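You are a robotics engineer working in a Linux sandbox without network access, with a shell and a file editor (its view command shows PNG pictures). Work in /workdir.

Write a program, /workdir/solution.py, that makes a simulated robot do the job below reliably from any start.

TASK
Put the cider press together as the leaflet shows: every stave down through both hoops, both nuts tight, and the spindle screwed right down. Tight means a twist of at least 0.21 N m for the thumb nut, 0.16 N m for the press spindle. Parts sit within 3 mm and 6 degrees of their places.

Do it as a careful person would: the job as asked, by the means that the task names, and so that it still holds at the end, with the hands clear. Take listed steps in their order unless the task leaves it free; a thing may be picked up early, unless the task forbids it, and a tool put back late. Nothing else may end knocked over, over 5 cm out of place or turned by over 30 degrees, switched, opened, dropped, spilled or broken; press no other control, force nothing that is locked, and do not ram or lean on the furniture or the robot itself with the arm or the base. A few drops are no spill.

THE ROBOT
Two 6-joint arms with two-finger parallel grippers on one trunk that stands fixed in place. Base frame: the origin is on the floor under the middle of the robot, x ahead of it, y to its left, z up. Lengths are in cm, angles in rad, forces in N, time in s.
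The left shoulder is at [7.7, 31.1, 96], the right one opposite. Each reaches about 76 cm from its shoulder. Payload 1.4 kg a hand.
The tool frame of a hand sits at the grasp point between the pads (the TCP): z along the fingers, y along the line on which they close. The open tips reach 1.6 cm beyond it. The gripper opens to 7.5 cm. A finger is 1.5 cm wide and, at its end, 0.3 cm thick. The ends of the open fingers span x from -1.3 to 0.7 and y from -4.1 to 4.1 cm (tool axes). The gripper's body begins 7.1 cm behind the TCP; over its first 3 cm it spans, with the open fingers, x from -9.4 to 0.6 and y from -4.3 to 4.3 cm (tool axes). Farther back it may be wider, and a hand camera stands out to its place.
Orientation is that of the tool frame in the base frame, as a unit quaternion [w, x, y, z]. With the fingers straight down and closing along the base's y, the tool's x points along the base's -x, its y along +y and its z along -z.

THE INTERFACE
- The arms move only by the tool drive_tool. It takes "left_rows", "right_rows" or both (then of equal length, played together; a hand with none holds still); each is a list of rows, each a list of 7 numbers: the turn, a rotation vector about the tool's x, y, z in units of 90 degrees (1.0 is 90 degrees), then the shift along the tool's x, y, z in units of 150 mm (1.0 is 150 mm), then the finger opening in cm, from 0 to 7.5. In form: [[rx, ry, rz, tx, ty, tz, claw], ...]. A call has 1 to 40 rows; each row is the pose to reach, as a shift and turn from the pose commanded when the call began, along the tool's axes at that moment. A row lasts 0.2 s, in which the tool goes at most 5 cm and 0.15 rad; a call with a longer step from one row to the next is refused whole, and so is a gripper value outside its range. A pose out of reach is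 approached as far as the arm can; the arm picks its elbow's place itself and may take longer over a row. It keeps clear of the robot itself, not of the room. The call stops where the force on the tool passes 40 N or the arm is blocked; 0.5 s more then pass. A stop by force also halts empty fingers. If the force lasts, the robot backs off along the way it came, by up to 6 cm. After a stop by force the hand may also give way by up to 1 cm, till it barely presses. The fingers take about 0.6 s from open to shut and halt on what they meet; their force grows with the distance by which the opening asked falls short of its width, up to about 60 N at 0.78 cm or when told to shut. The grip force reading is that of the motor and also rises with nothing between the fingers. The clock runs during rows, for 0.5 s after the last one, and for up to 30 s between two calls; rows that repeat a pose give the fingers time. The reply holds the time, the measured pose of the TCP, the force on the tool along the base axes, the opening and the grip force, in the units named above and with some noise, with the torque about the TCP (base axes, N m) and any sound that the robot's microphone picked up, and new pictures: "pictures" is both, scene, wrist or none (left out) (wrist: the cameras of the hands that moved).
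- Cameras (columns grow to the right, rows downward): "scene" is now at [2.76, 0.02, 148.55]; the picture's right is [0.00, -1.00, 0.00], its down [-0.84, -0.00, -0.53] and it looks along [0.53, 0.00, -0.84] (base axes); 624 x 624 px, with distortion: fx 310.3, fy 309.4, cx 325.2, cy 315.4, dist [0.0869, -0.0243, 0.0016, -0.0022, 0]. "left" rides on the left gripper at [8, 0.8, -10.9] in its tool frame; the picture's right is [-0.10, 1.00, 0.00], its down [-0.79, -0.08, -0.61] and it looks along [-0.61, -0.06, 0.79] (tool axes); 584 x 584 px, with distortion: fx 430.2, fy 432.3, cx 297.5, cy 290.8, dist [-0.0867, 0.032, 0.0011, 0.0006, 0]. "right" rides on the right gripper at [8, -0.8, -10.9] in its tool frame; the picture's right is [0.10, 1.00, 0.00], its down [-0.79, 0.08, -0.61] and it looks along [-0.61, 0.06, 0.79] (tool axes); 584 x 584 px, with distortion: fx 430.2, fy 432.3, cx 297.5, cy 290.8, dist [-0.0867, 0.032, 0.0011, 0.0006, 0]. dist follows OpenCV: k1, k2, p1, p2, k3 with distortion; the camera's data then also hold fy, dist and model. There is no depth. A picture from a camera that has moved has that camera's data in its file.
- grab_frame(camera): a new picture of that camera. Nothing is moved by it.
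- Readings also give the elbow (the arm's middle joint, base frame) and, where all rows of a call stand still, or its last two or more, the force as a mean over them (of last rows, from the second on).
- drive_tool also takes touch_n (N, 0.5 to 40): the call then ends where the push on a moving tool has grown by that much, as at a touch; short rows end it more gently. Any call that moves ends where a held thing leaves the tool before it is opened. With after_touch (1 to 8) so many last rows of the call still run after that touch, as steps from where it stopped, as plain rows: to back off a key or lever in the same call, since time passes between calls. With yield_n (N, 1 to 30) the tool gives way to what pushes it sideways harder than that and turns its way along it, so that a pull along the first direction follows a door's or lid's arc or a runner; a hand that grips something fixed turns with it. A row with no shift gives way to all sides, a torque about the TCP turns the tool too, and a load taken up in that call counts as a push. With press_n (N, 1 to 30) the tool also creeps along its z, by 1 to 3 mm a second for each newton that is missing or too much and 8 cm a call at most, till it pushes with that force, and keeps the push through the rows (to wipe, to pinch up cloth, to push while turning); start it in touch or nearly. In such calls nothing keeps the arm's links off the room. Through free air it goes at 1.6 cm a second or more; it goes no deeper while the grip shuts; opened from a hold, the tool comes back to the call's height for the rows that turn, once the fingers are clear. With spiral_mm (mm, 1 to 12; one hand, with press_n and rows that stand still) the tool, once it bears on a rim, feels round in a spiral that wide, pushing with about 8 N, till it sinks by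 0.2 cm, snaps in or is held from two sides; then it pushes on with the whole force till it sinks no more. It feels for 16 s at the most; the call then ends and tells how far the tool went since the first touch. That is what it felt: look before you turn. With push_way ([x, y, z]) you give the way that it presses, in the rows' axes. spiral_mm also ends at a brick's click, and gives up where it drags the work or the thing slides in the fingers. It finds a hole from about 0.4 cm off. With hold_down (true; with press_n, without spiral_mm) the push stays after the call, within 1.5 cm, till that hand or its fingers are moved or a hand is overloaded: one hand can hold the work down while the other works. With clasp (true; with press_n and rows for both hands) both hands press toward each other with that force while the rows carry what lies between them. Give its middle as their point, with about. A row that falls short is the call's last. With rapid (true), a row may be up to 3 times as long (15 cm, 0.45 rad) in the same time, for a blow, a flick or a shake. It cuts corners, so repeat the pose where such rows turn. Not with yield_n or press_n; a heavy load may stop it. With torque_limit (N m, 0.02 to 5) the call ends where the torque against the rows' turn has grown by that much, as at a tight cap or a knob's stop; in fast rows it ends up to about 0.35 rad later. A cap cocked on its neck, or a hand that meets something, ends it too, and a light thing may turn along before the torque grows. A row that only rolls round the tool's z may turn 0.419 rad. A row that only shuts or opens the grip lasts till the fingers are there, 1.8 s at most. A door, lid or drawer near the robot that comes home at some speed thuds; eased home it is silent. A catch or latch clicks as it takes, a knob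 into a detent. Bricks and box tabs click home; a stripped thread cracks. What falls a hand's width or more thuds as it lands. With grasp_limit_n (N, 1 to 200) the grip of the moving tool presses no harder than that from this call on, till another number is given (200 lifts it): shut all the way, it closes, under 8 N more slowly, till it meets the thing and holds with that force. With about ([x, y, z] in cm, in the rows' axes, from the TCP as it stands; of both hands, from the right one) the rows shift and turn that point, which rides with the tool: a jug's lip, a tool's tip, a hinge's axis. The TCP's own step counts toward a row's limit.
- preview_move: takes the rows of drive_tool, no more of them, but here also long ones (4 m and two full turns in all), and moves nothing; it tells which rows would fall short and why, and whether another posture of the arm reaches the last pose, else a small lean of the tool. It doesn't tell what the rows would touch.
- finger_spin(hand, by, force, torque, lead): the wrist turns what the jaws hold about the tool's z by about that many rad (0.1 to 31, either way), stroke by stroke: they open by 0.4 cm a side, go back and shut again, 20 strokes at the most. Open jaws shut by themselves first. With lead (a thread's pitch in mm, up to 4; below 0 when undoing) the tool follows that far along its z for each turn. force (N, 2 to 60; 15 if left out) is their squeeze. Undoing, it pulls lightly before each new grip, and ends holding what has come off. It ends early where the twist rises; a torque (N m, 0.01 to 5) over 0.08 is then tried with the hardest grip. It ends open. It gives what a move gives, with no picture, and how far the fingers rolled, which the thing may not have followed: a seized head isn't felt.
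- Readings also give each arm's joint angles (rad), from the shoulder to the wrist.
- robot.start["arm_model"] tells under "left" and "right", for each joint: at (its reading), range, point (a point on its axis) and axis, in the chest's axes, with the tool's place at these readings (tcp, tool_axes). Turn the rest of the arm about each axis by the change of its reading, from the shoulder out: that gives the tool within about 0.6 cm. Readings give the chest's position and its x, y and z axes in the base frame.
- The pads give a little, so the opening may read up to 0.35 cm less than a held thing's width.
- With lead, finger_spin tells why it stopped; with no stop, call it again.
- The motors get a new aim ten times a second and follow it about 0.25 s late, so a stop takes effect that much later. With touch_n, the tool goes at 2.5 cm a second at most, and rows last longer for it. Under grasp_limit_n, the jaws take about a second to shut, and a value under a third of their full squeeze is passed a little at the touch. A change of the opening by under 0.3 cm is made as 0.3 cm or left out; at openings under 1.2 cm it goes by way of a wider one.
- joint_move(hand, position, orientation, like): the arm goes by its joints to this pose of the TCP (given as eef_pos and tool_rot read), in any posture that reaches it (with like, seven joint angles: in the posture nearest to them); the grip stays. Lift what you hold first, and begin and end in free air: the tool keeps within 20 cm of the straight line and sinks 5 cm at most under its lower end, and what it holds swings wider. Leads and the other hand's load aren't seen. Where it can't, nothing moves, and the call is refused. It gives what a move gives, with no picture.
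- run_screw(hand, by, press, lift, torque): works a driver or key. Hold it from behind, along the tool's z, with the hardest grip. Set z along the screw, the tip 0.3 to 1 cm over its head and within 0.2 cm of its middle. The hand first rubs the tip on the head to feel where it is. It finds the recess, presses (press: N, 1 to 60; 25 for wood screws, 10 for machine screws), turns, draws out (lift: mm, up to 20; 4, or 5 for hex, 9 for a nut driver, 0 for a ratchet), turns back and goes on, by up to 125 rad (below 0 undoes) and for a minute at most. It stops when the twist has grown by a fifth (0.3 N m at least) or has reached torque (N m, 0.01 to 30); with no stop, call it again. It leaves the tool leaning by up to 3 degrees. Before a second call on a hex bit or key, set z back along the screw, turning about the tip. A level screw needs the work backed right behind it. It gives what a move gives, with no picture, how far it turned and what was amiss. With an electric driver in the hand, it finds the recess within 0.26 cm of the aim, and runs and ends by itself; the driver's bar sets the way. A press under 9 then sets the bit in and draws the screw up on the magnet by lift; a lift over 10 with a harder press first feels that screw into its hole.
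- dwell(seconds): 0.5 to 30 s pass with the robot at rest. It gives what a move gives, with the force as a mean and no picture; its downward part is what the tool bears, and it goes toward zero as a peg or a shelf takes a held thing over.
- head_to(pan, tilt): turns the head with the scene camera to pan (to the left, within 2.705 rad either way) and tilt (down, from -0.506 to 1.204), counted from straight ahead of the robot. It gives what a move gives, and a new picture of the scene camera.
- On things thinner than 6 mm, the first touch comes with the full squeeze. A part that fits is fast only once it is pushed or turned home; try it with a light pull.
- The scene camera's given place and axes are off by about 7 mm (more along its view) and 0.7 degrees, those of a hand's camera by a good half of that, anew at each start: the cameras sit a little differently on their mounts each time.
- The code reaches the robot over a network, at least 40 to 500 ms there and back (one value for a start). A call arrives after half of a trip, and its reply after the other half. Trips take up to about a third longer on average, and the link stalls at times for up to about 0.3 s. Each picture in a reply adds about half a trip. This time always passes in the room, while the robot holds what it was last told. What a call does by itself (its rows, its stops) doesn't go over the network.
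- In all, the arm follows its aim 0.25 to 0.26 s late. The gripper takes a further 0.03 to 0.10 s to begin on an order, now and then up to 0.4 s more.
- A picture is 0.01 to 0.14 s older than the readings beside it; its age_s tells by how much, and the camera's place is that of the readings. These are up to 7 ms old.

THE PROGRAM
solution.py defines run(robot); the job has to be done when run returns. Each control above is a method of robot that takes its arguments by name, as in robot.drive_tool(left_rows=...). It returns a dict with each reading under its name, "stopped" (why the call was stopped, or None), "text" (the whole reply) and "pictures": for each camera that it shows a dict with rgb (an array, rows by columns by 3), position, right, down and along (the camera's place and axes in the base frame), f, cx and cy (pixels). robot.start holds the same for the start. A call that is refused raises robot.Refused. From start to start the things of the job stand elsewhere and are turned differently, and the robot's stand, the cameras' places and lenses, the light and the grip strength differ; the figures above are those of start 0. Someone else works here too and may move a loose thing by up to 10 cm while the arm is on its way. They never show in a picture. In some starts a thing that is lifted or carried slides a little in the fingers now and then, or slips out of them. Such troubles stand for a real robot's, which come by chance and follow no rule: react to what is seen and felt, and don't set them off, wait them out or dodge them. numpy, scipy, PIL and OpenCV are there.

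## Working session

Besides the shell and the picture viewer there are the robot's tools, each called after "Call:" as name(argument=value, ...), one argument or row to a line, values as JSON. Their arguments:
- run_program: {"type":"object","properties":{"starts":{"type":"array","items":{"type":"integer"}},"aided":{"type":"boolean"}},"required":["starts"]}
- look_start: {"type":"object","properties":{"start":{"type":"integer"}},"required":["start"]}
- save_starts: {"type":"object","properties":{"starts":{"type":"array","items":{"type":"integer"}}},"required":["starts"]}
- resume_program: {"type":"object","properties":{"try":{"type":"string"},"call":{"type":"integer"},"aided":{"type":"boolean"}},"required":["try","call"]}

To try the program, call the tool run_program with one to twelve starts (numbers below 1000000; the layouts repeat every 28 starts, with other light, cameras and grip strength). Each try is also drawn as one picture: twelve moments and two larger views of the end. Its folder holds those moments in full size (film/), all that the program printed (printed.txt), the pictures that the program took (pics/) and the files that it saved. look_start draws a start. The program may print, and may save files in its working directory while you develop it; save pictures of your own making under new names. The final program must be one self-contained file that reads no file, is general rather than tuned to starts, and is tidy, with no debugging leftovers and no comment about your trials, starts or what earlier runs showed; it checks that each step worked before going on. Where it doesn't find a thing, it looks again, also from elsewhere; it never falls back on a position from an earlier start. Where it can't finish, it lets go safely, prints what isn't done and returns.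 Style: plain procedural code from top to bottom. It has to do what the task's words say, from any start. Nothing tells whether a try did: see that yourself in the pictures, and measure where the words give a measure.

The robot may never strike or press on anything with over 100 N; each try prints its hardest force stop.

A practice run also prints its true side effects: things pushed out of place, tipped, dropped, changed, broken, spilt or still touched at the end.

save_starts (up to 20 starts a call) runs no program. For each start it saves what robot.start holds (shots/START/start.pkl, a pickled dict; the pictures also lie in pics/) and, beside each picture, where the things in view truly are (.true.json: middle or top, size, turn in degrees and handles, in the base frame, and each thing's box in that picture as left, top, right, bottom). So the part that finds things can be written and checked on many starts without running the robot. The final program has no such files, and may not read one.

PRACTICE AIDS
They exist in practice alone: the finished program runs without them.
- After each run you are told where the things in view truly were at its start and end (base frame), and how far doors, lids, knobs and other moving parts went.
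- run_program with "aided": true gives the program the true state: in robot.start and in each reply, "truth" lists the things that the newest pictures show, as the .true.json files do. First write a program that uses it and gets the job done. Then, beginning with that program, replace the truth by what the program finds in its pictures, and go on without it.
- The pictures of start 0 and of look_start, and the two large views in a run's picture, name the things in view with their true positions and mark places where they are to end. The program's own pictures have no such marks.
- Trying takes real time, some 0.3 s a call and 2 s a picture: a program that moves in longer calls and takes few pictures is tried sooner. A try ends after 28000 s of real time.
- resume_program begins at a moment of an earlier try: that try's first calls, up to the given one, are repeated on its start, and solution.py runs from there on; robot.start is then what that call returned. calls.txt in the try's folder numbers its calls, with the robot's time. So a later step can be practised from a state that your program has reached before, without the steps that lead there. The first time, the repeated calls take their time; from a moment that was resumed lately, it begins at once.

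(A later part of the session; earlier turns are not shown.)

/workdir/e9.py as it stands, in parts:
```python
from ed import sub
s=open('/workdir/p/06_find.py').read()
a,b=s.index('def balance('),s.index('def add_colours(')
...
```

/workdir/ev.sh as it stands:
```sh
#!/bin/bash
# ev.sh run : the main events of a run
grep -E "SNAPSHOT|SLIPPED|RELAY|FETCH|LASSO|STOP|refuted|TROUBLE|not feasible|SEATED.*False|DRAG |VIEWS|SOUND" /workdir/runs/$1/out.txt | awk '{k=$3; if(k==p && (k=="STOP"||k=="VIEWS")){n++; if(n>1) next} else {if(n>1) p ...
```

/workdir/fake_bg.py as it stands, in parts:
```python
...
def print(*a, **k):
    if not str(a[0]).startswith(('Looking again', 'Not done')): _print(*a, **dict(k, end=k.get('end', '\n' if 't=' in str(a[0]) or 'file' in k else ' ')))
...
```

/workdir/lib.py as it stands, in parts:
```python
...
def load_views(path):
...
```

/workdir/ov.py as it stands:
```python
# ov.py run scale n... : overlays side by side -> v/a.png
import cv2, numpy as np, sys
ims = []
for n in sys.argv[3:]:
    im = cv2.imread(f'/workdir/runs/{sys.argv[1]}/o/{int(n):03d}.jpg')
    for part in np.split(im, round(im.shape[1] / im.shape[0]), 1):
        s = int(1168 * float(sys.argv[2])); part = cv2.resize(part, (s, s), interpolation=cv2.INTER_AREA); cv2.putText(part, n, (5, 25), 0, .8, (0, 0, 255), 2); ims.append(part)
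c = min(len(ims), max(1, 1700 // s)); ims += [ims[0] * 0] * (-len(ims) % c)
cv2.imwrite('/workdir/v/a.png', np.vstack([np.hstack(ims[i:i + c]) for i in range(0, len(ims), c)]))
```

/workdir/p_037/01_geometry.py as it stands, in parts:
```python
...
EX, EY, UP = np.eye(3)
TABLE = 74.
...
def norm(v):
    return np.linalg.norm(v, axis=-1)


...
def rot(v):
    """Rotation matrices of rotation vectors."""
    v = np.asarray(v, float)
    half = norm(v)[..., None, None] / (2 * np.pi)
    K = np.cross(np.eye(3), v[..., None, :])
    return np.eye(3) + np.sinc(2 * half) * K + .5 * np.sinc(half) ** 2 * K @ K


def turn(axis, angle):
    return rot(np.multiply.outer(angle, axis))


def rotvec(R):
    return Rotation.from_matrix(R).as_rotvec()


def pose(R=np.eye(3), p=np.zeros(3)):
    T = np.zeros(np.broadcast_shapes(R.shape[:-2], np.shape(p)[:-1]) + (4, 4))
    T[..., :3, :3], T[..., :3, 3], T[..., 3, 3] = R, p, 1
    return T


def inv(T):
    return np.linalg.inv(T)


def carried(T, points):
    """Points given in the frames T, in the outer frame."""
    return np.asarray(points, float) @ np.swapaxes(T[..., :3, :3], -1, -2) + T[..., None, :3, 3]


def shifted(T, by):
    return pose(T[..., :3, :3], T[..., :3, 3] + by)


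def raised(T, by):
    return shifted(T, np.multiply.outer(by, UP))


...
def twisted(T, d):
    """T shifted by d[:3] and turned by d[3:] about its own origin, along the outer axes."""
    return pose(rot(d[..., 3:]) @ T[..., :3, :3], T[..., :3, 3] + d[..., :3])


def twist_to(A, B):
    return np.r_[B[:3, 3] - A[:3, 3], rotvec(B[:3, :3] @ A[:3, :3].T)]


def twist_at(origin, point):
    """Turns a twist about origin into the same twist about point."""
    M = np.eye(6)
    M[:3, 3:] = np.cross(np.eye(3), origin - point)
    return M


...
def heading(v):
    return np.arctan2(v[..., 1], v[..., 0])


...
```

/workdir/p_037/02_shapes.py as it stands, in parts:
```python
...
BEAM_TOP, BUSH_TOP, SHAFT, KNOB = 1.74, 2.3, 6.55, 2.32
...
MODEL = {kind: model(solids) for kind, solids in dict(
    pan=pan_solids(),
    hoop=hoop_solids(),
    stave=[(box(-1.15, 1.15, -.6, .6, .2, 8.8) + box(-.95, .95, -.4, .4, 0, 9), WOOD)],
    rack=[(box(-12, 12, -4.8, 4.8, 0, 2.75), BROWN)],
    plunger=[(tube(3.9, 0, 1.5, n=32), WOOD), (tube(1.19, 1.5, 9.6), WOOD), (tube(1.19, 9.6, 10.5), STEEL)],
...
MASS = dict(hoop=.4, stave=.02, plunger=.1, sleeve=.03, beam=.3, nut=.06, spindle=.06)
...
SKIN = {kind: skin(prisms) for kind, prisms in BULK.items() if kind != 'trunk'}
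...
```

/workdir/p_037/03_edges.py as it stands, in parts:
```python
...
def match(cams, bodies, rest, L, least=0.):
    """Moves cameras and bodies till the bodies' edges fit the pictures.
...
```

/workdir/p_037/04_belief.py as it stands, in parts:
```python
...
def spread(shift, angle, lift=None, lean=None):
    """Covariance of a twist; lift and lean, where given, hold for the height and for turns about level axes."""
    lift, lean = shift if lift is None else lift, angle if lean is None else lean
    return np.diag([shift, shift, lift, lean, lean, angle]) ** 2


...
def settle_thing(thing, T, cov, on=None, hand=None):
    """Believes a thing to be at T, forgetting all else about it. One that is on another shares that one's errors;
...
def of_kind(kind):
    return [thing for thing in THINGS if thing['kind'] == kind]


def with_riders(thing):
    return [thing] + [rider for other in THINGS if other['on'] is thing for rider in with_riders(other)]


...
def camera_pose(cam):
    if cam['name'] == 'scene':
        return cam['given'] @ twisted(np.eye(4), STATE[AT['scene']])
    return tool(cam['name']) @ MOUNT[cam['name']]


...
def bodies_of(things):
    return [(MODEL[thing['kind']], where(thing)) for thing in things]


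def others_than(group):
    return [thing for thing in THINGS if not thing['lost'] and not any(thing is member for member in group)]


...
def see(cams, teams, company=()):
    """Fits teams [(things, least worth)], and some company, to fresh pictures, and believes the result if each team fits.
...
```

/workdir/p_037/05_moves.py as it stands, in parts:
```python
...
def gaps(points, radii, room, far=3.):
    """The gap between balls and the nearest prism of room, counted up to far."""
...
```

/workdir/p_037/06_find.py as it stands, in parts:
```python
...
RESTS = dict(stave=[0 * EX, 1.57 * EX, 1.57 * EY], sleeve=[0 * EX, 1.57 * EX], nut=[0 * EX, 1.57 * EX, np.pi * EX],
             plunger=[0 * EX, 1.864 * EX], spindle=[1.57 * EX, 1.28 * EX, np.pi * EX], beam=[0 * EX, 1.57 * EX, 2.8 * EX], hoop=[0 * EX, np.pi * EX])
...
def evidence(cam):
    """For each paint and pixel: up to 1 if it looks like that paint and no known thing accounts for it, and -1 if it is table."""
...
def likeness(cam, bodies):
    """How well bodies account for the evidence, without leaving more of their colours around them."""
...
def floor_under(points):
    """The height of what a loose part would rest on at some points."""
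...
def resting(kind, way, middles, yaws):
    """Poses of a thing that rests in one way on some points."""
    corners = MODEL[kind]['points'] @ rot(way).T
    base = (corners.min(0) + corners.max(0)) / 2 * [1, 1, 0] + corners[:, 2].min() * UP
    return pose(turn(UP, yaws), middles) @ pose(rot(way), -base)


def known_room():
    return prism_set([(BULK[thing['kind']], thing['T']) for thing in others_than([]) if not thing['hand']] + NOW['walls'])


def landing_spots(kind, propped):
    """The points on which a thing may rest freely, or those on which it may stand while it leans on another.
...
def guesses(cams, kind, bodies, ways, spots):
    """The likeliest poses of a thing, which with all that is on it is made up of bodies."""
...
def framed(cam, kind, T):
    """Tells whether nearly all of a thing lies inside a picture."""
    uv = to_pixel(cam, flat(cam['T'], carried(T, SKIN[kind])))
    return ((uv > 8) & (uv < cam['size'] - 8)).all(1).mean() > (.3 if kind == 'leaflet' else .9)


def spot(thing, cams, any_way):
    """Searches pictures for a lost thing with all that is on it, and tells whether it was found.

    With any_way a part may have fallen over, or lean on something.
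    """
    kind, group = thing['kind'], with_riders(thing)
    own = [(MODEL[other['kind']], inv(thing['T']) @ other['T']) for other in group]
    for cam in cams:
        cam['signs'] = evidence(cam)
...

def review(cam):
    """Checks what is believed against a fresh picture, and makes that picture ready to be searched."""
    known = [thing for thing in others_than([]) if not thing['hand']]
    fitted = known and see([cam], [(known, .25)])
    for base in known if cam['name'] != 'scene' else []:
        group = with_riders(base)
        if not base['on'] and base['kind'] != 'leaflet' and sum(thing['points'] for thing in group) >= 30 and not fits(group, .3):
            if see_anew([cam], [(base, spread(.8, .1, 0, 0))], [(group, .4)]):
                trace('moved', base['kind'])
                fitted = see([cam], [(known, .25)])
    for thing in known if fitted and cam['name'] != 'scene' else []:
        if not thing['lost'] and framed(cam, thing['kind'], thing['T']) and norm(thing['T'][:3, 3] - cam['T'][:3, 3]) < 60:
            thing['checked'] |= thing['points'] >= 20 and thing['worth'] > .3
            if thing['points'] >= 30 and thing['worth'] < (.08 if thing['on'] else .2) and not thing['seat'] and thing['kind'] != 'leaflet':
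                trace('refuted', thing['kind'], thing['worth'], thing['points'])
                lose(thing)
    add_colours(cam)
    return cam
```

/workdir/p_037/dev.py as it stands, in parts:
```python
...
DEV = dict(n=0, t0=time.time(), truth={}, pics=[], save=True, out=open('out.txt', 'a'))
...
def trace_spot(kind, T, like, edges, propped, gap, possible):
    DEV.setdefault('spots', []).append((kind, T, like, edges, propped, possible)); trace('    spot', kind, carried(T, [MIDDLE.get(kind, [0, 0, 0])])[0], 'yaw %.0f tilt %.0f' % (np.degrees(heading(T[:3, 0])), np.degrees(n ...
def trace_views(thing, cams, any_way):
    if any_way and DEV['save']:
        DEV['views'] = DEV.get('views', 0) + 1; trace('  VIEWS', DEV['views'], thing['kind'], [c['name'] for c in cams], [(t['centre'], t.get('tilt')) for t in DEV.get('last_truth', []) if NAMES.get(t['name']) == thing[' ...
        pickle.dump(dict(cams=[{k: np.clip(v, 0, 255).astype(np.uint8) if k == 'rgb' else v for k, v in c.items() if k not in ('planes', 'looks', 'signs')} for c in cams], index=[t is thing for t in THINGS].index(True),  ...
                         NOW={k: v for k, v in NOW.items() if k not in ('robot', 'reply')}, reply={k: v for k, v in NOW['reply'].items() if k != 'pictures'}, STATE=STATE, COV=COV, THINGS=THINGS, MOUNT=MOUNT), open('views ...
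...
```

View /workdir/v/a.png

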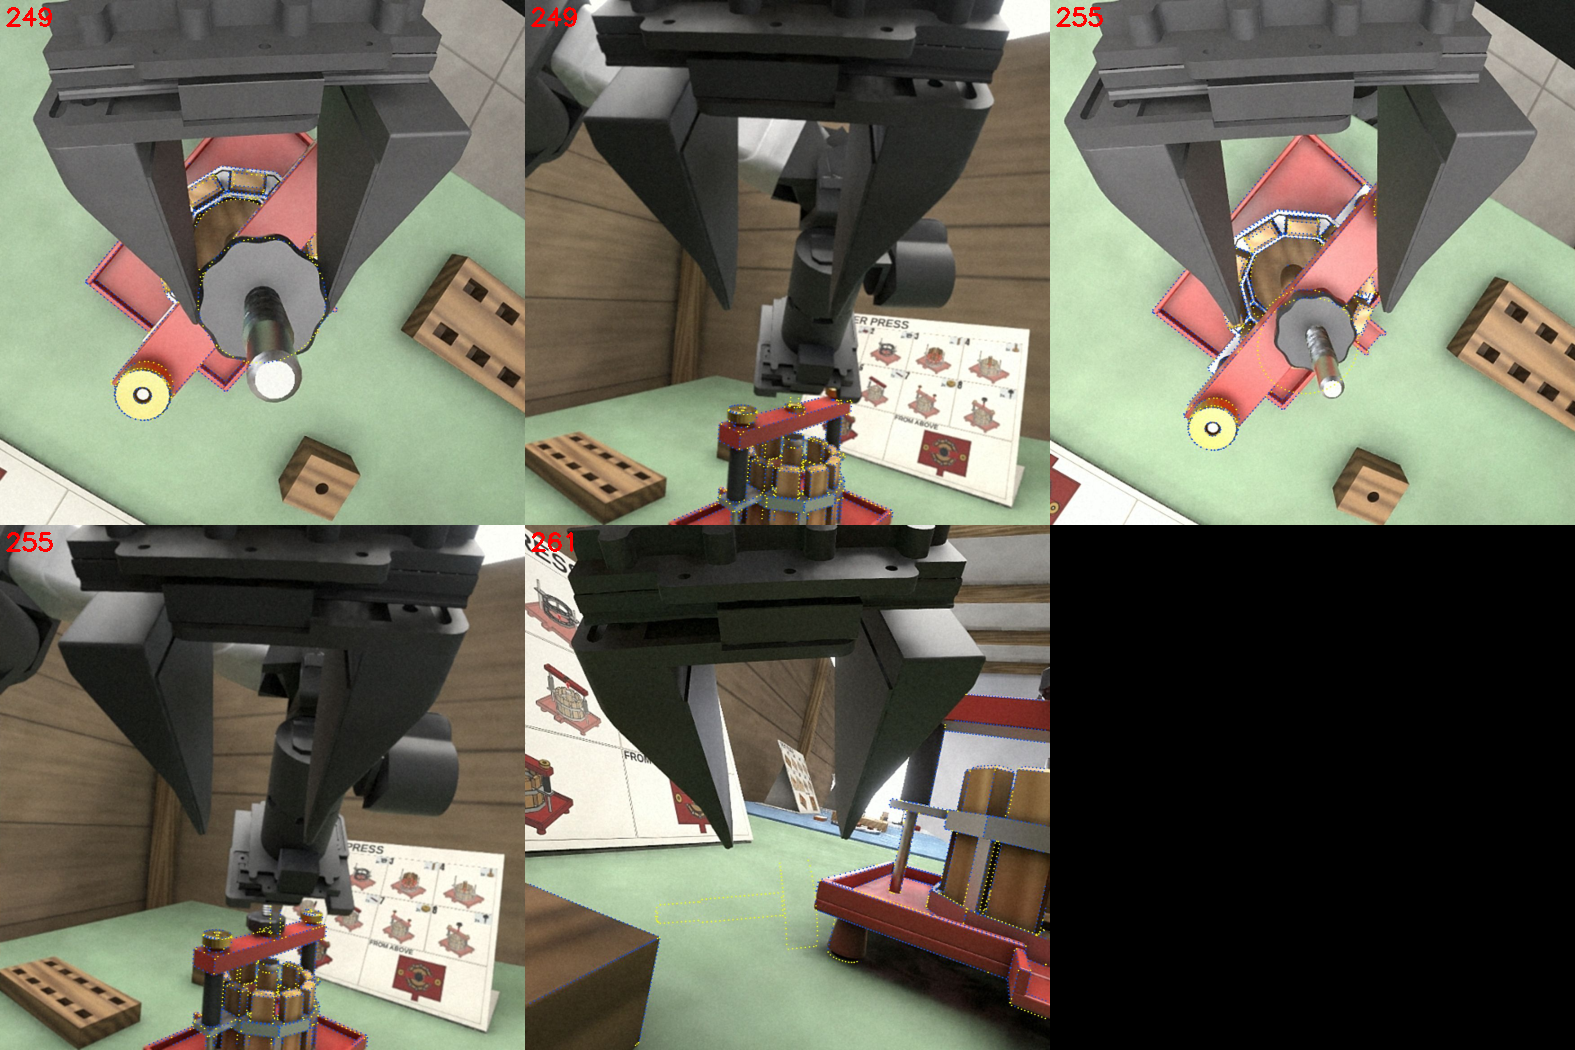

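```bash
cd /workdir; grep "spot spindle" runs/037_start339/out.txt | awk -F'[][ ]' '$2<60' | cut -c1-110 | head -40; grep "^\[43 .*see" runs/037_start339/out.txt | cut -c1-100; OMP_NUM_THREADS=1 python ov.py 037_start339 0.45 239 240 241
```

```text
[7 16]     spot spindle [66.67 17.28 76.29] yaw 99 tilt 90 0.49 0.42  2.25 
[7 16]     spot spindle [67.02 19.44 76.30] yaw 40 tilt 90 0.30 0.26  -1.51 
[7 16]     spot spindle [71.20 19.02 76.30] yaw -60 tilt 90 0.43 0.27  1.68 
[7 16]     spot spindle [56.18 -29.66 76.29] yaw -40 tilt 90 0.15 0.37  -1.01 
[7 16]     spot spindle [68.26 20.33 76.30] yaw -1 tilt 90 0.17 0.16  0.97 
[7 16]     spot spindle [66.80 15.06 76.29] yaw 140 tilt 90 0.26 0.17  1.54 
[7 16]     spot spindle [70.43 15.65 76.30] yaw -130 tilt 90 0.30 0.18  2.18 
[7 16]     spot spindle [68.98 15.20 76.30] yaw -180 tilt 90 0.06 0.13  1.66 
[7 16]     spot spindle [63.83 23.92 78.59] yaw -90 tilt 0 -0.50 0.10  -0.56 
[43 78]     spot spindle [64.90 16.93 75.57] yaw 90 tilt 73 0.38 0.18  1.76 
[43 78]     spot spindle [67.10 19.51 75.56] yaw 9 tilt 73 0.19 0.11  0.02 
[43 78]     spot spindle [65.51 18.94 75.55] yaw 52 tilt 73 0.23 0.09  -0.90 no
[43 78]     spot spindle [71.29 17.53 76.27] yaw -81 tilt 90 0.54 0.26  1.62 
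[43 78]     spot spindle [66.31 19.84 76.30] yaw 21 tilt 90 0.23 0.11  -1.31 no
[43 78]     spot spindle [65.22 18.38 76.31] yaw 66 tilt 90 0.32 0.12  -0.25 
[43 78]     spot spindle [69.25 15.07 75.64] yaw -138 tilt 73 0.39 0.15  1.71 
[43 78]     spot spindle [70.50 18.28 75.54] yaw -66 tilt 73 0.54 0.16  1.56 
[43 78]     spot spindle [67.80 17.03 78.00] yaw -0 tilt 180 0.05 0.10  1.62 
[43 78]     spot spindle [70.17 15.09 76.34] yaw -129 tilt 90 0.37 0.11  2.60 
[43 78]     spot spindle [70.67 19.13 76.30] yaw -50 tilt 90 0.21 0.11  1.82 
[43 78]     spot spindle [69.00 19.78 75.59] yaw -28 tilt 73 0.19 0.11  1.50 
[43 78]     spot spindle [63.18 23.42 78.59] yaw -90 tilt 0 -0.54 0.04  -0.57 
[43 78]     spot spindle [66.15 16.87 76.31] yaw 96 tilt 90 0.22 0.21  2.70 
[43 78]     spot spindle [66.34 19.56 75.71] yaw 20 tilt 70 0.19 0.11 P -0.81 no
[43 78]     spot spindle [69.50 17.61 78.69] yaw 20 tilt 146 0.18 0.10 P 1.70 no
[43 78]     spot spindle [66.94 19.31 75.40] yaw 20 tilt 72 0.19 0.10 P -0.40 
[43 78]     spot spindle [65.19 18.89 75.74] yaw 64 tilt 79 0.29 0.12 P -1.21 no
[43 78]     spot spindle [66.68 19.57 75.69] yaw 21 tilt 75 0.19 0.10 P -0.91 no
[43 78]     spot spindle [67.21 19.20 75.25] yaw 24 tilt 72 0.20 0.12 P -0.01 
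[43 78]     spot spindle [69.49 17.64 78.71] yaw 110 tilt 146 0.18 0.09 P 1.54 no
[43 78]     spot spindle [66.12 19.03 75.97] yaw 39 tilt 92 0.32 0.14 P -1.60 no
[43 78]     spot spindle [66.49 19.45 75.59] yaw 17 tilt 74 0.18 0.10 P -1.00 no
[43 78]     spot spindle [65.37 18.61 75.31] yaw 64 tilt 72 0.21 0.13 P -0.45 
[43 78]     spot spindle [64.73 16.65 76.19] yaw 96 tilt 87 0.72 0.36 P 1.53 no
[43 78]     spot spindle [66.03 19.58 75.80] yaw 20 tilt 76 0.25 0.09 P -1.44 no
[43 78]     spot spindle [64.79 16.61 76.14] yaw 97 tilt 88 0.73 0.34 P 1.59 no
[43 78]   see13 l lea:128/0.45 pan:243/0.54 blo:175/0.72 |u|=1.9
[43 78]   see14 l spi:81/0.44 lea:126/0.44 pan:243/0.54 blo:175/0.72 |u|=1.0
```

View /workdir/v/a.png

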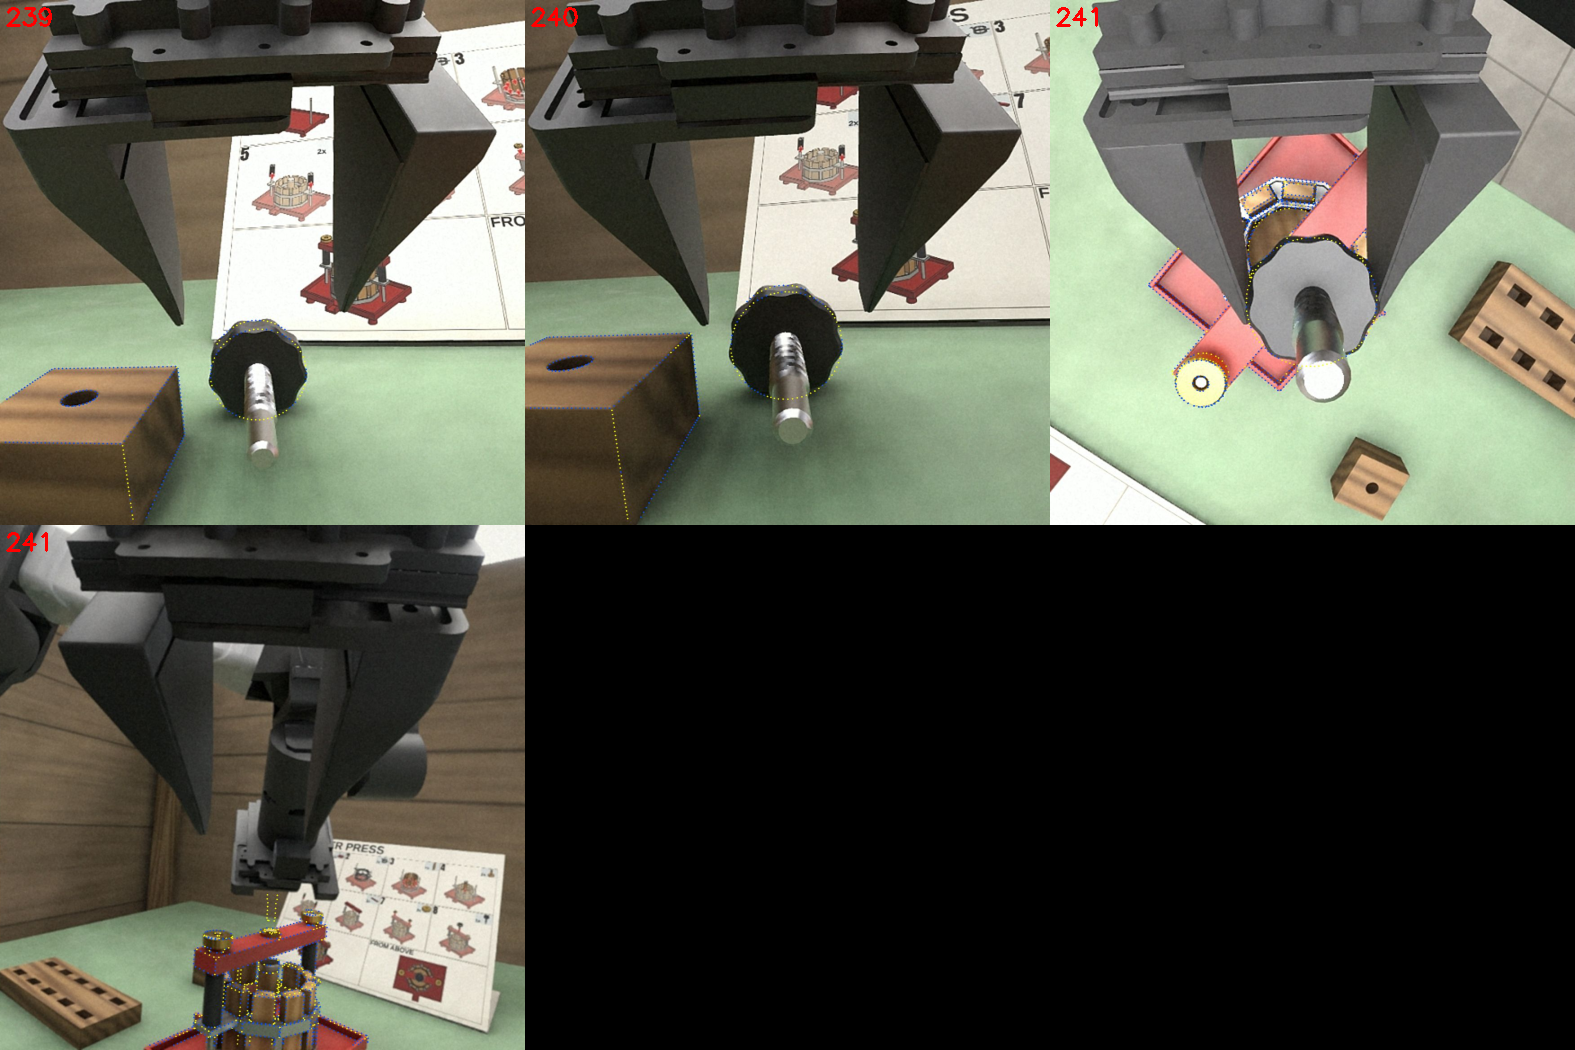

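```bash
cd /workdir; grep -n "def trace_spot" -A5 p/dev.py; grep -n "def trace_views" -A12 p/dev.py | cut -c1-200; cat p/03_edges.py | sed -n '/^def match/,$p'; grep -n "spindle=" -A3 p/02_shapes.py | cut -c1-220
```

```text
59:def trace_spot(kind, T, like, edges, propped, gap, possible):
60-    DEV.setdefault('spots', []).append((kind, T, like, edges, propped, possible)); trace('    spot', kind, carried(T, [MIDDLE.get(kind, [0, 0, 0])])[0], 'yaw %.0f tilt %.0f' % (np.degrees(heading(T[:3, 0])), np.degrees(np.arccos(np.clip(T[2, 2], -1, 1)))), like, edges, 'P' * propped, gap, '' if possible else 'no')
61-def trace_views(thing, cams, any_way):
62-    if any_way and DEV['save']:
63-        DEV['views'] = DEV.get('views', 0) + 1; trace('  VIEWS', DEV['views'], thing['kind'], [c['name'] for c in cams], [(t['centre'], t.get('tilt')) for t in DEV.get('last_truth', []) if NAMES.get(t['name']) == thing['kind'] and (thing['kind'] != 'stave' or t.get('tilt', 0) > 3)])
64-        pickle.dump(dict(cams=[{k: np.clip(v, 0, 255).astype(np.uint8) if k == 'rgb' else v for k, v in c.items() if k not in ('planes', 'looks', 'signs')} for c in cams], index=[t is thing for t in THINGS].index(True), truth=DEV.get('last_truth'),
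61:def trace_views(thing, cams, any_way):
62-    if any_way and DEV['save']:
63-        DEV['views'] = DEV.get('views', 0) + 1; trace('  VIEWS', DEV['views'], thing['kind'], [c['name'] for c in cams], [(t['centre'], t.get('tilt')) for t in DEV.get('last_truth', []) if NAMES.ge
64-        pickle.dump(dict(cams=[{k: np.clip(v, 0, 255).astype(np.uint8) if k == 'rgb' else v for k, v in c.items() if k not in ('planes', 'looks', 'signs')} for c in cams], index=[t is thing for t i
65-                         NOW={k: v for k, v in NOW.items() if k not in ('robot', 'reply')}, reply={k: v for k, v in NOW['reply'].items() if k != 'pictures'}, STATE=STATE, COV=COV, THINGS=THINGS, MO
66-def trace_robot(robot): return Spy(robot)
67-def trace_stage(tag, seats):
68-    NOW['seats'] = seats; snapshot(tag)
69-    if tag == 'end':
70-        for t in THINGS:
71-            if t['seat']: trace('final', t['kind'], misfit(t, t['seat']))
72-        trace('undone', undone())
73-def trace_trouble():
def match(cams, bodies, rest, L, least=0.):
    """Moves cameras and bodies till the bodies' edges fit the pictures.

    Their twists (cameras first) are L @ u, for u of unit variance; rest(cam, T) gives all else that may hide them.
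    Returns u, what the pictures tell about u, and for each body its number of outline points and their mean worth.
    Bodies whose worth stays below least have no say in the result.
    """
    u, spread, count = np.zeros(L.shape[1]), 1., len(bodies)
    for sweep in range(4):
        d = (L @ u).reshape(-1, 6)
        placed = [(m, twisted(T, d[len(cams) + k])) for k, (m, T) in enumerate(bodies)]
        origins, edges, rows = np.array([T[:3, 3] for _, T in placed]), [], []
        for i, cam in enumerate(cams):
            T = twisted(cam['T'], d[i])
            edge = outline(cam, T, placed + rest(cam, T), count, cam['f'][0] / (60 if sweep == 0 else 90))
            J = np.zeros((len(edge['uv']), len(d), 6))
            J[:, i] = -lever(edge, T[:3, 3])
            J[np.arange(len(J)), len(cams) + edge['body']] = lever(edge, origins[edge['body']])
            edges.append(edge)
            rows.append(J.reshape(-1, d.size) @ L)
        J, body = np.vstack(rows), np.concatenate([edge['body'] for edge in edges])
        if len(J) < 6:
            return u, np.zeros((len(u), len(u))), np.zeros(count), np.zeros(count)
        wide = spread * max(np.percentile(norm(J[body == k]), 80) for k in np.unique(body))
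        search = sweep < 2 and wide > 1
        reach = int(np.clip(2.5 * wide + 4, 5, 70)) if search else 5
        peaks = [edge_peaks(cam, edge, reach) for cam, edge in zip(cams, edges) if len(edge['uv'])]
        score, offset = (np.vstack(a) for a in zip(*peaks))
        tries = int(np.clip(12 * wide, 30, 200)) if search else 0
        U = np.vstack([0 * u, RANDOM.normal(size=(tries, len(u))) * spread * RANDOM.uniform(.3, 1.2, (tries, 1))])
        for sigma in [s for s in (8, 4) if search and s < 1.2 * wide] + [2] * (sweep < 3) + [1]:
            table, noise = pull_table(score, offset, sigma), (2. * sigma) ** 2
            if len(U) > 1:
                gain = np.linalg.inv(.4 * J.T @ J / noise + np.eye(len(u)))
                for _ in range(6):
                    r, w = pulls(table, U @ J.T, sigma)
                    U = U + ((w * r) @ J / noise - u - U) @ gain
                worth = pulls(table, U @ J.T, sigma)[1].sum(1) / 4 - norm(u + U) ** 2 / 2
                U = U[np.argsort(-worth)[:max(len(U) // 2, 8) if sigma > 1 else 1]]
            for _ in range(5 * (len(U) == 1)):
                r, w = pulls(table, J @ U[0], sigma)
                U = U + np.linalg.solve((J.T * w) @ J / noise + np.eye(len(u)), J.T @ (w * r) / noise - u - U[0])
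        u, spread = u + U[0], min(1., max(.2, 3 / max(wide, 1e-6)))
    r, w = pulls(table, J @ U[0], 1)
    trace_match(cams, edges, w, J @ U[0])
    points = np.bincount(body, minlength=count)
    worth = np.bincount(body, w, count) / np.maximum(points, 1)
    weighted = J.T * w * (worth >= least)[body] / 4
    return u + np.linalg.solve(weighted @ J + np.eye(len(u)), weighted @ r - u), weighted @ J, points, worth
106:    spindle=[(lathe([(.37, 0), (.47, .1), (.47, 2.3)], n=16), STEEL), (tube(.58, 2.3, SHAFT, n=16), STEEL),
107-             (tube(KNOB - .03, SHAFT + .03, SHAFT + 1.53, n=24), BLACK)],
108-    block=[(box(-3, 3, -3, 3, 0, 3.3), BROWN), (bore(.66, 3.3), HOLE)],
109-    leaflet=[(np.array(box(0, .3, -20.8, 20.8, 0, 29.4)) @ turn(EY, .515).T, WHITE)],
--
119:CRISP = dict(spindle=.55, hoop=.8, nut=.85, pan=1.15)
120:MASS = dict(hoop=.4, stave=.02, plunger=.1, sleeve=.03, beam=.3, nut=.06, spindle=.06)
121-
122-# For keeping clear, a thing is a few upright prisms: x, y, bottom, top, half length, half width, corner radius, wall.
123-BULK = {kind: np.array([[*p, 0, 0][:7] + [p[7] if len(p) > 7 else 99] for p in prisms], float) for kind, prisms in dict(
--
133:    spindle=[(0, 0, 0, SHAFT, 0, 0, .6), (0, 0, SHAFT, SHAFT + 1.56, 0, 0, KNOB)],
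134-    block=[(0, 0, 0, 3.3, 3, 3)],
135-    leaflet=[((x + 15) / 2, 0, 0, top, (15 - x) / 2, 21) for x, top in ((0, .6), (.45, 9), (5, 18), (10, 26))],
136-    press=[(0, 0, 0, 4, 11, 8), (0, 0, 4, 12, 0, 0, 6.2), (0, 0, 4, 18.4, 10, 1.6)],
```

```bash
cd /workdir; cp p/06_find.py /tmp/06_old.py; python - <<'E'
s=open('p/06_find.py').read()
a=s.index('def spot(thing'); b=s.index('def review(cam')
new='''def fit_guess(thing, own, cams, any_way, start, on, propped):
    """Fits a thing that is made up of the bodies own to pictures, from a guessed pose. Tells how well it fits, and if it can be there."""
    kind, rest, bodies = thing['kind'], bodies_of(others_than([])), [(m, start @ T) for m, T in own]
    middle, leeway = carried(start, [MODEL[kind]['middle']])[0], spread(.6, .12, *((.6, .12) if propped else (.1, .01)))
    L = np.vstack([np.zeros((6 * len(cams), 6))] + [twist_at(middle, T[:3, 3]) @ np.sqrt(leeway) for _, T in bodies])
    u, _, points, worth = match(cams, bodies, lambda cam, T: rest, L)
    T = twisted(start, L[6 * len(cams):][:6] @ u)
    likes = [likeness(cam, [(m, T @ D) for m, D in own]) for cam in cams if framed(cam, kind, T)]
    like, edges = np.mean(likes or [0]), points @ worth / max(points.sum(), 1)
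    # In its holder a part stands out too little by its colour, so its edges have to do.
    like = max(like, edges - .15) if on and like > -.1 else like
    outside = carried(T, SKIN[kind])
    gap = gaps(outside, 0., known_room()).min()
    possible = not any_way or on or gap > -.8 and outside[:, 2].min() > TABLE - .6 and (gap < .8 or not propped)
    trace_spot(kind, T, like, edges, propped, gap, possible)
    return dict(score=like + edges - .1 * propped - .1 * (T[2, 2] < -.5), good=possible and min(like, edges) > .2, T=T, on=on, propped=propped)


def round_the_knob(T):
    """The poses in which the spindle may lie with its knob where it is at T."""
    knob = carried(T, [(SHAFT + .78) * UP])
    floor = knob * [1, 1, 0] + floor_under(knob) * UP
    poses = np.concatenate([resting('spindle', way, floor, np.radians(np.arange(0, 360, 20))) for way in RESTS['spindle'][:2]])
    return shifted(poses, (knob - carried(poses, [(SHAFT + .78) * UP])[:, 0]) * [1, 1, 0])


def spot(thing, cams, any_way):
    """Searches pictures for a lost thing with all that is on it, and tells whether it was found.

    With any_way a part may have fallen over, or lean on something.
    """
    kind, group = thing['kind'], with_riders(thing)
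    own = [(MODEL[other['kind']], inv(thing['T']) @ other['T']) for other in group]
    for cam in cams:
        cam['signs'] = evidence(cam)
    trace_views(thing, cams, any_way)
    ways = RESTS.get(kind, [0 * EX])[:None if any_way else 1]
    starts = [(T, None, False) for T in guesses(cams, kind, own, ways, landing_spots(kind, False))]
    starts += [(raised(block['T'], .55), block, False) for block in of_kind('block') if kind == 'spindle' and not block['lost']]
    starts += [(*thing['was'], False)] if thing['was'] else []
    if any_way and kind in MASS:
        leans = [rotvec(turn(axis, angle) @ rot(way)) for way in ways for axis in (EX, EY) for angle in (-.6, -.25, .25, .6)]
        starts += [(T, None, True) for T in guesses(cams, kind, own, ways + leans, landing_spots(kind, True))]
        starts += [(*thing['was'], True)] if thing['was'] else []
    found = sorted((fit_guess(thing, own, cams, any_way, *start) for start in starts), key=lambda fit: -fit['score'])
    if kind == 'spindle' and len(cams) > 1 and found and found[0]['score'] > .4:
        # The knob shows far better than the shaft, which is therefore tried in all directions.
        found += [fit_guess(thing, own, cams, any_way, T, None, False) for T in round_the_knob(found[0]['T'])]
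    best = max((fit for fit in found if fit['good']), key=lambda fit: fit['score'], default=dict(score=0))
    if best['score'] <= .55:
        return False
    for other, (_, D) in zip(group, own):
        if other is not thing:
            settle_thing(other, best['T'] @ D, spread(.06, .01, .02), other['on'])
        elif best['propped']:
            settle_thing(thing, best['T'], spread(.5, .08), best['on'])
        else:
            settle_thing(thing, best['T'], spread(.06, .01) if best['on'] else spread(1.5, .05, .1 * any_way, .03 * any_way), best['on'])
    if norm(twist_to(cams[-1]['T'], camera_pose(cams[-1]))) < .5:
        see(cams[-1:], [], group + others_than(group))
    thing['checked'] = cams[-1]['name'] != 'scene'
    return True


'''
open('p/06_find.py','w').write(s[:a]+new+s[b:])
E
grep -H "VIEWS.*spindle ([a-z]* [a-z]*)" runs/03[3-7]_start*/out.txt | awk '{split($1,a,"/"); r=a[2]; c[r]++; if(c[r]<=3) print r, $4}' > /tmp/spv.txt; wc -l /tmp/spv.txt
cat > t64.py <<'E'
exec(open('/workdir/lib.py').read())
import time
DEV['out']=open('/dev/null','w'); trace_views=lambda *a:None; see=lambda *a:None
L=[l.split() for l in open('/tmp/spv.txt')][int(sys.argv[1])::2]
rk=round_the_knob
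for run,n in L:
    try: thing,cams=load_views(f'/workdir/runs/{run}/views{n}.pkl')
    except Exception as e: print(run,n,'ERR',e); continue
    DEV['spots']=[]; t=time.time(); spot(thing,cams,True); S=DEV['spots']
    k=len(S)-36 if len(S)>40 and not S[-1][4] else len(S)
    def top(S):
        G=[s for s in S if s[5] and min(s[2],s[3])>.2]
        if not G: return 'none'.ljust(36)
        s=max(G,key=lambda s:s[2]+s[3]-.1*s[4]-.1*(s[1][2,2]<-.5)); return '%5.1f %5.1f h%4.0f t%3.0f %.2f %.2f %s'%(*carried(s[1],[(SHAFT+.78)*UP])[0,:2],np.degrees(heading(s[1][:3,2])),np.degrees(np.arccos(s[1][2,2].clip(-1,1))),s[2],s[3],'P' if s[4] else ' ')
    print(run[:3],run[9:],n.rjust(2),top(S[:k]),'|',top(S),'%.0fs'%(time.time()-t),flush=True)
E
export OMP_NUM_THREADS=1; (timeout 560 python t64.py 0 > /tmp/a0.txt 2>&1 &  timeout 560 python t64.py 1 > /tmp/a1.txt 2>&1; wait); sort /tmp/a0.txt /tmp/a1.txt
```

```text
61 /tmp/spv.txt
033 154  6  59.7 -31.6 h  74 t 73 0.66 0.25   |  59.8 -31.6 h  74 t 73 0.66 0.26   5s
033 171  4  67.8  15.6 h   6 t 90 0.80 0.35   |  67.8  15.6 h   6 t 90 0.80 0.35   5s
033 171  5  64.9  31.7 h -71 t 74 0.57 0.30   |  64.9  31.7 h -71 t 74 0.57 0.30   5s
033 174  1  58.7  44.9 h 113 t 73 0.65 0.34   |  58.7  44.9 h 113 t 73 0.65 0.34   5s
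033 176  8  72.8  20.1 h   1 t 90 0.63 0.33   |  72.7  20.0 h   1 t 90 0.62 0.34   5s
033 184  2  41.8  16.2 h-101 t 73 0.38 0.25   |  41.8  16.2 h-101 t 73 0.38 0.25   5s
033 184  3  45.3  18.8 h -71 t 76 0.26 0.25 P |  45.2  18.9 h -72 t 73 0.24 0.22   5s
033 184  4  45.0  18.7 h -73 t 73 0.35 0.21   |  45.0  18.7 h -73 t 73 0.35 0.21   5s
034 186  1  75.5  11.7 h 107 t 90 0.57 0.42   |  75.5  11.7 h 107 t 90 0.57 0.42   5s
034 186  2  75.5  11.5 h 111 t 90 0.66 0.39   |  75.5  11.5 h 111 t 90 0.66 0.39   5s
034 186  3  57.1  43.8 h 175 t 74 0.76 0.30   |  57.1  43.8 h 175 t 74 0.76 0.30   5s
035 144 11  69.8  19.9 h 151 t 90 0.73 0.32   |  69.8  19.9 h 151 t 90 0.73 0.32   5s
035 144 12  69.6  20.0 h 150 t 90 0.79 0.27   |  69.7  20.0 h 149 t 90 0.79 0.27   5s
035 144 13  61.8  35.9 h-107 t 73 0.64 0.32   |  61.7  35.9 h-107 t 73 0.64 0.32   5s
035 200  7  72.1  20.3 h 150 t 90 0.73 0.28   |  72.1  20.3 h 150 t 90 0.73 0.28   5s
035 200  8  54.5  48.6 h 171 t 74 0.80 0.32   |  54.5  48.6 h 171 t 74 0.80 0.32   5s
035 203  9  79.5  16.8 h  30 t 90 0.54 0.41   |  79.5  16.8 h  30 t 90 0.54 0.41   5s
035 203 10  79.5  16.8 h  30 t 89 0.54 0.40   |  79.5  16.8 h  30 t 90 0.54 0.40   5s
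035 203 11  79.5  16.8 h  31 t 89 0.54 0.40   |  79.4  16.9 h  31 t 90 0.54 0.40   5s
035 207  1  21.6 -62.1 h  42 t 74 0.72 0.32   |  21.6 -62.1 h  43 t 74 0.71 0.33   4s
035 208  1 none                                 |  70.4  23.3 h -75 t 90 0.48 0.37   4s
035 210 14 none                                 | none                                 2s
035 210 15 none                                 | none                                 2s
035 210 42 none                                 | none                                 2s
036 144  7  57.7  44.0 h 135 t 74 0.73 0.32   |  57.7  44.0 h 135 t 74 0.73 0.32   5s
036 186  2  57.4  46.9 h  98 t 73 0.63 0.29   |  57.4  46.9 h  99 t 73 0.63 0.29   5s
036 203  7  81.8  15.2 h  73 t 73 0.46 0.36   |  81.8  15.2 h  73 t 73 0.46 0.36   5s
036 203  8  81.8  15.2 h  73 t 74 0.59 0.38   |  81.8  15.2 h  73 t 74 0.59 0.38   5s
036 203  9  81.8  15.2 h  73 t 74 0.61 0.40   |  81.8  15.2 h  73 t 74 0.61 0.40   5s
036 210  5  55.6 -71.5 h  22 t 74 0.58 0.35   |  55.6 -71.5 h  22 t 74 0.58 0.35   6s
036 210  6  55.5 -71.5 h  21 t 73 0.60 0.35   |  55.5 -71.5 h  21 t 73 0.60 0.35   6s
036 210 17  56.2 -71.9 h  24 t 72 0.58 0.35   |  56.1 -71.9 h  23 t 73 0.58 0.37   6s
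036 312  7  54.6  49.6 h 134 t 90 0.71 0.38   |  54.6  49.6 h 134 t 90 0.71 0.38   5s
036 315  3  77.5  17.7 h  28 t 90 0.41 0.24   |  77.5  17.8 h  29 t 90 0.41 0.25   5s
036 315  4  77.9  17.5 h  31 t 87 0.57 0.31   |  77.9  17.5 h  31 t 87 0.57 0.31   5s
036 315  5  77.6  17.5 h  27 t 90 0.50 0.34   |  77.6  17.5 h  27 t 90 0.50 0.34   5s
036 316 88  55.1  58.5 h  12 t 90 0.72 0.34   |  55.1  58.5 h  12 t 90 0.71 0.35   6s
036 320  1  56.8  50.0 h  94 t 90 0.74 0.35   |  56.8  50.0 h  94 t 90 0.74 0.35   5s
036 322  5  50.3 -69.0 h 100 t 90 0.75 0.43   |  50.3 -68.9 h 101 t 90 0.79 0.42   5s
036 326  1  50.2  42.2 h 127 t 73 0.68 0.35   |  50.2  42.2 h 127 t 73 0.68 0.35   6s
036 335  4  60.1  45.5 h -82 t 73 0.63 0.30   |  60.1  45.5 h -82 t 73 0.63 0.30   6s
037 203  1  79.6  16.6 h  30 t 90 0.51 0.39   |  79.6  16.6 h  30 t 90 0.51 0.39   6s
037 203  2  57.2  52.6 h -59 t 90 0.69 0.36   |  57.2  52.6 h -59 t 90 0.69 0.36   4s
037 315  1  77.9  17.7 h  30 t 90 0.58 0.31   |  77.9  17.7 h  30 t 90 0.58 0.31   5s
037 315  2  58.5 -14.2 h -58 t 73 0.56 0.27   |  58.5 -14.2 h -58 t 74 0.57 0.26   6s
037 316  1  72.8  20.1 h   1 t 90 0.58 0.35   |  72.8  20.1 h   1 t 90 0.58 0.35   6s
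037 316 10  64.3  38.6 h -31 t 74 0.56 0.29   |  64.3  38.6 h -31 t 74 0.56 0.29   5s
037 336  1  62.6  18.9 h  97 t 90 0.42 0.32   |  62.6  18.9 h  97 t 90 0.42 0.32   6s
037 336  2  61.8  32.3 h 113 t 90 0.70 0.42   |  61.8  32.3 h 113 t 90 0.71 0.42   5s
037 339  1  68.0  17.0 h   6 t 90 0.78 0.35   |  67.9  17.0 h   5 t 90 0.78 0.35   5s
037 339  3 none                                 |  55.4  17.2 h 151 t 73 0.42 0.27   5s
037 339  4  59.2  11.3 h 119 t 73 0.38 0.24   |  59.8  10.6 h-168 t 73 0.59 0.22   5s
037 342  1  60.0  14.3 h 129 t 90 0.53 0.44   |  59.9  14.2 h 129 t 90 0.54 0.45   5s
037 342  2  60.9  39.3 h 105 t 90 0.75 0.32   |  60.9  39.3 h 105 t 90 0.75 0.32   4s
037 343  1  78.7  16.4 h  29 t 90 0.58 0.36   |  78.7  16.4 h  29 t 90 0.58 0.36   5s
037 343  2  58.6 -12.4 h -12 t 73 0.53 0.31   |  58.6 -12.4 h -12 t 73 0.53 0.31   5s
037 344  1  74.4  19.8 h   1 t 90 0.52 0.29   |  74.4  19.8 h   1 t 90 0.52 0.29   5s
037 344  8  54.8  52.2 h -14 t 73 0.61 0.29   |  54.8  52.2 h -14 t 73 0.61 0.29   4s
037 347  1  62.3 -23.9 h  35 t 90 0.62 0.30   |  62.3 -23.9 h  35 t 90 0.62 0.30   6s
037 347  3  22.2 -65.0 h  39 t 90 0.71 0.35   |  22.2 -65.0 h  39 t 90 0.71 0.35   4s
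037 358  1  44.6  23.5 h-179 t 90 0.81 0.35   |  44.6  23.5 h-179 t 90 0.81 0.35   6s
```

```bash
cd /workdir; cp /tmp/spv.txt /tmp/spv_all.txt; for i in 1 2 3 4 5 6 7 8 9 10 11 12; do echo 037_start339 1; done > /tmp/spv.txt; export OMP_NUM_THREADS=1; (timeout 560 python t64.py 0 > /tmp/a0.txt 2>&1 &  wait); cat /tmp/a0.txt; for r in 203 315 316 343 344 336 337 342 347 358 362; do echo "== $r $(./ev.sh 037_start$r | grep -v 'SNAPSHOT\|VIEWS\|\.\.\. ' | awk '{print $3 ($3=="DRAG"?"":":"$4)}' | tr '\n' ' ')"; done
```

```text
037 339  1  68.0  17.0 h   5 t 90 0.79 0.35   |  68.0  17.0 h   5 t 90 0.79 0.35   6s
037 339  1  68.0  17.0 h   6 t 90 0.78 0.35   |  68.0  17.0 h   5 t 90 0.79 0.35   6s
037 339  1  68.0  17.0 h   5 t 90 0.78 0.34   |  68.0  17.0 h   5 t 90 0.79 0.35   6s
037 339  1  68.0  17.0 h   5 t 90 0.78 0.34   |  68.0  17.0 h   5 t 90 0.79 0.35   6s
037 339  1  68.0  17.0 h   5 t 90 0.78 0.34   |  68.0  17.0 h   5 t 90 0.79 0.35   6s
037 339  1  68.0  17.0 h   5 t 90 0.78 0.34   |  68.0  17.0 h   5 t 90 0.79 0.35   6s
== 203 RELAY:spindle DRAG DRAG RELAY:beam 
== 315 RELAY:spindle DRAG DRAG DRAG RELAY:stave RELAY:nut 
== 316 RELAY:hoop RELAY:plunger DRAG DRAG DRAG DRAG DRAG DRAG DRAG STOP:(left) RELAY:spindle 
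== 343 RELAY:spindle DRAG DRAG STOP:(right) DRAG RELAY:stave 
== 344 RELAY:plunger DRAG DRAG DRAG DRAG STOP:(left) STOP:(left) DRAG STOP:(left) STOP:(left) RELAY:spindle 
== 336 RELAY:plunger RELAY:spindle DRAG DRAG DRAG RELAY:beam 
== 337 RELAY:stave RELAY:beam 
== 342 RELAY:plunger RELAY:spindle DRAG DRAG DRAG DRAG DRAG 
== 347 refuted:plunger refuted:nut refuted:nut STOP:(right) SLIPPED:nut STOP:(right) RELAY:spindle 
== 358 STOP:(left) 
== 362 RELAY:sleeve DRAG FETCH:beam RELAY:beam STOP:(left) SLIPPED:beam RELAY:beam 
```

```bash
cd /workdir; cat > t65.py <<'E'
exec(open('/workdir/lib.py').read())
trace_views=lambda *a:None; see=lambda *a:None
thing,cams=load_views('/workdir/runs/037_start339/views1.pkl'); spot(thing,cams,True)
E
OMP_NUM_THREADS=1 python t65.py | head -30 | cut -c1-100; grep "STOP" runs/037_start344/out.txt runs/037_start316/out.txt runs/037_start358/out.txt runs/037_start347/out.txt | cut -c1-170
```

```text
[0 78]     spot spindle [64.91 16.94 75.56] yaw 90 tilt 73 0.38 0.18  1.76 
[0 78]     spot spindle [66.75 19.50 75.60] yaw 20 tilt 73 0.20 0.10  -0.75 
[0 78]     spot spindle [66.34 19.83 76.30] yaw 21 tilt 90 0.23 0.11  -1.25 no
[0 78]     spot spindle [70.73 18.58 76.28] yaw -62 tilt 90 0.39 0.14  1.72 
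[0 78]     spot spindle [65.21 18.35 76.30] yaw 67 tilt 90 0.32 0.12  -0.16 
[0 78]     spot spindle [70.50 18.28 75.54] yaw -66 tilt 73 0.54 0.16  1.56 
[0 78]     spot spindle [68.74 17.43 78.04] yaw 0 tilt 180 0.17 0.10  1.79 
[0 78]     spot spindle [71.17 16.88 76.28] yaw -92 tilt 90 0.55 0.22  1.72 
[0 78]     spot spindle [69.86 15.37 75.55] yaw -125 tilt 73 0.50 0.16  1.79 
[0 78]     spot spindle [68.65 20.03 75.58] yaw -21 tilt 73 0.12 0.11  1.63 
[0 78]     spot spindle [69.84 14.42 76.28] yaw -140 tilt 90 0.26 0.09  3.00 
[0 78]     spot spindle [68.88 19.85 76.30] yaw -24 tilt 90 0.12 0.08  1.92 
[0 78]     spot spindle [63.18 23.42 78.59] yaw -90 tilt 0 -0.54 0.04  -0.57 
[0 78]     spot spindle [64.70 16.73 76.30] yaw 95 tilt 90 0.79 0.35  1.56 
[0 78]     spot spindle [64.46 17.17 76.86] yaw 86 tilt 101 0.59 0.25 P 1.57 no
[0 78]     spot spindle [65.20 18.90 75.74] yaw 63 tilt 79 0.29 0.13 P -1.23 no
[0 78]     spot spindle [65.35 18.63 75.34] yaw 63 tilt 73 0.23 0.13 P -0.48 
[0 78]     spot spindle [64.47 17.17 76.86] yaw 86 tilt 101 0.59 0.24 P 1.58 no
[0 78]     spot spindle [64.79 16.83 76.00] yaw 94 tilt 85 0.61 0.31 P 1.62 no
[0 78]     spot spindle [64.74 16.64 76.18] yaw 96 tilt 87 0.72 0.35 P 1.54 no
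[0 78]     spot spindle [65.30 18.53 75.46] yaw 62 tilt 75 0.24 0.13 P -0.41 
[0 78]     spot spindle [64.83 16.84 75.94] yaw 92 tilt 84 0.58 0.30 P 1.66 no
[0 78]     spot spindle [66.78 19.52 76.03] yaw 26 tilt 91 0.26 0.10 P -1.31 no
[0 78]     spot spindle [66.13 19.37 75.79] yaw 33 tilt 80 0.23 0.10 P -1.65 no
[0 78]     spot spindle [67.35 19.22 75.27] yaw 23 tilt 72 0.13 0.10 P -0.52 
[0 78]     spot spindle [65.43 19.21 76.20] yaw 51 tilt 86 0.31 0.11 P -1.43 no
[0 78]     spot spindle [64.81 16.60 76.12] yaw 97 tilt 88 0.72 0.35 P 1.60 no
[0 78]     spot spindle [68.20 20.36 76.30] yaw -3 tilt 90 0.04 0.06  1.73 
[0 78]     spot spindle [66.64 19.92 76.31] yaw 21 tilt 90 0.27 0.11  -0.98 no
[0 78]     spot spindle [65.87 19.40 76.30] yaw 44 tilt 90 0.32 0.09  -1.51 no
runs/037_start344/out.txt:[124 320] STOP (left) left hand out of reach, approached as far as the arm can ((-1.70 0.40 -1.10))
runs/037_start344/out.txt:[126 324] STOP (left) left hand out of reach, approached as far as the arm can ((3.80 -2.10 1.90))
runs/037_start344/out.txt:[146 382] STOP (left) left hand out of reach, approached as far as the arm can ((-1.90 2.00 -1.60))
runs/037_start344/out.txt:[150 391] STOP (left) left hand out of reach, approached as far as the arm can ((0.40 0.00 0.70))
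runs/037_start316/out.txt:[184 503] STOP (left) left hand out of reach, approached as far as the arm can ((-2.20 0.50 -0.30))
runs/037_start358/out.txt:[665 1303] STOP (left) left hand out of reach, approached as far as the arm can ((0.30 -0.50 -0.10))
runs/037_start347/out.txt:[451 1116] STOP (right) stopped in row 5 (right hand): the held thing left the tool; the commanded pose is now the measured one ((-1.00 1.20 0.1
runs/037_start347/out.txt:[595 1533] STOP (right) right hand out of reach, approached as far as the arm can ((-0.50 0.00 0.40))Traceback (most recent call last):
  File "/workdir/t65.py", line 3, in <module>
    thing,cams=load_views('/workdir/runs/037_start339/views1.pkl'); spot(thing,cams,True)
                                                                    ~~~~^^^^^^^^^^^^^^^^^
  File "<string>", line 1343, in spot
  File "<string>", line 1310, in fit_guess
  File "<string>", line 2554, in trace_spot
  File "<string>", line 2507, in trace
BrokenPipeError: [Errno 32] Broken pipe
Exception ignored on flushing sys.stdout:
BrokenPipeError: [Errno 32] Broken pipe
```

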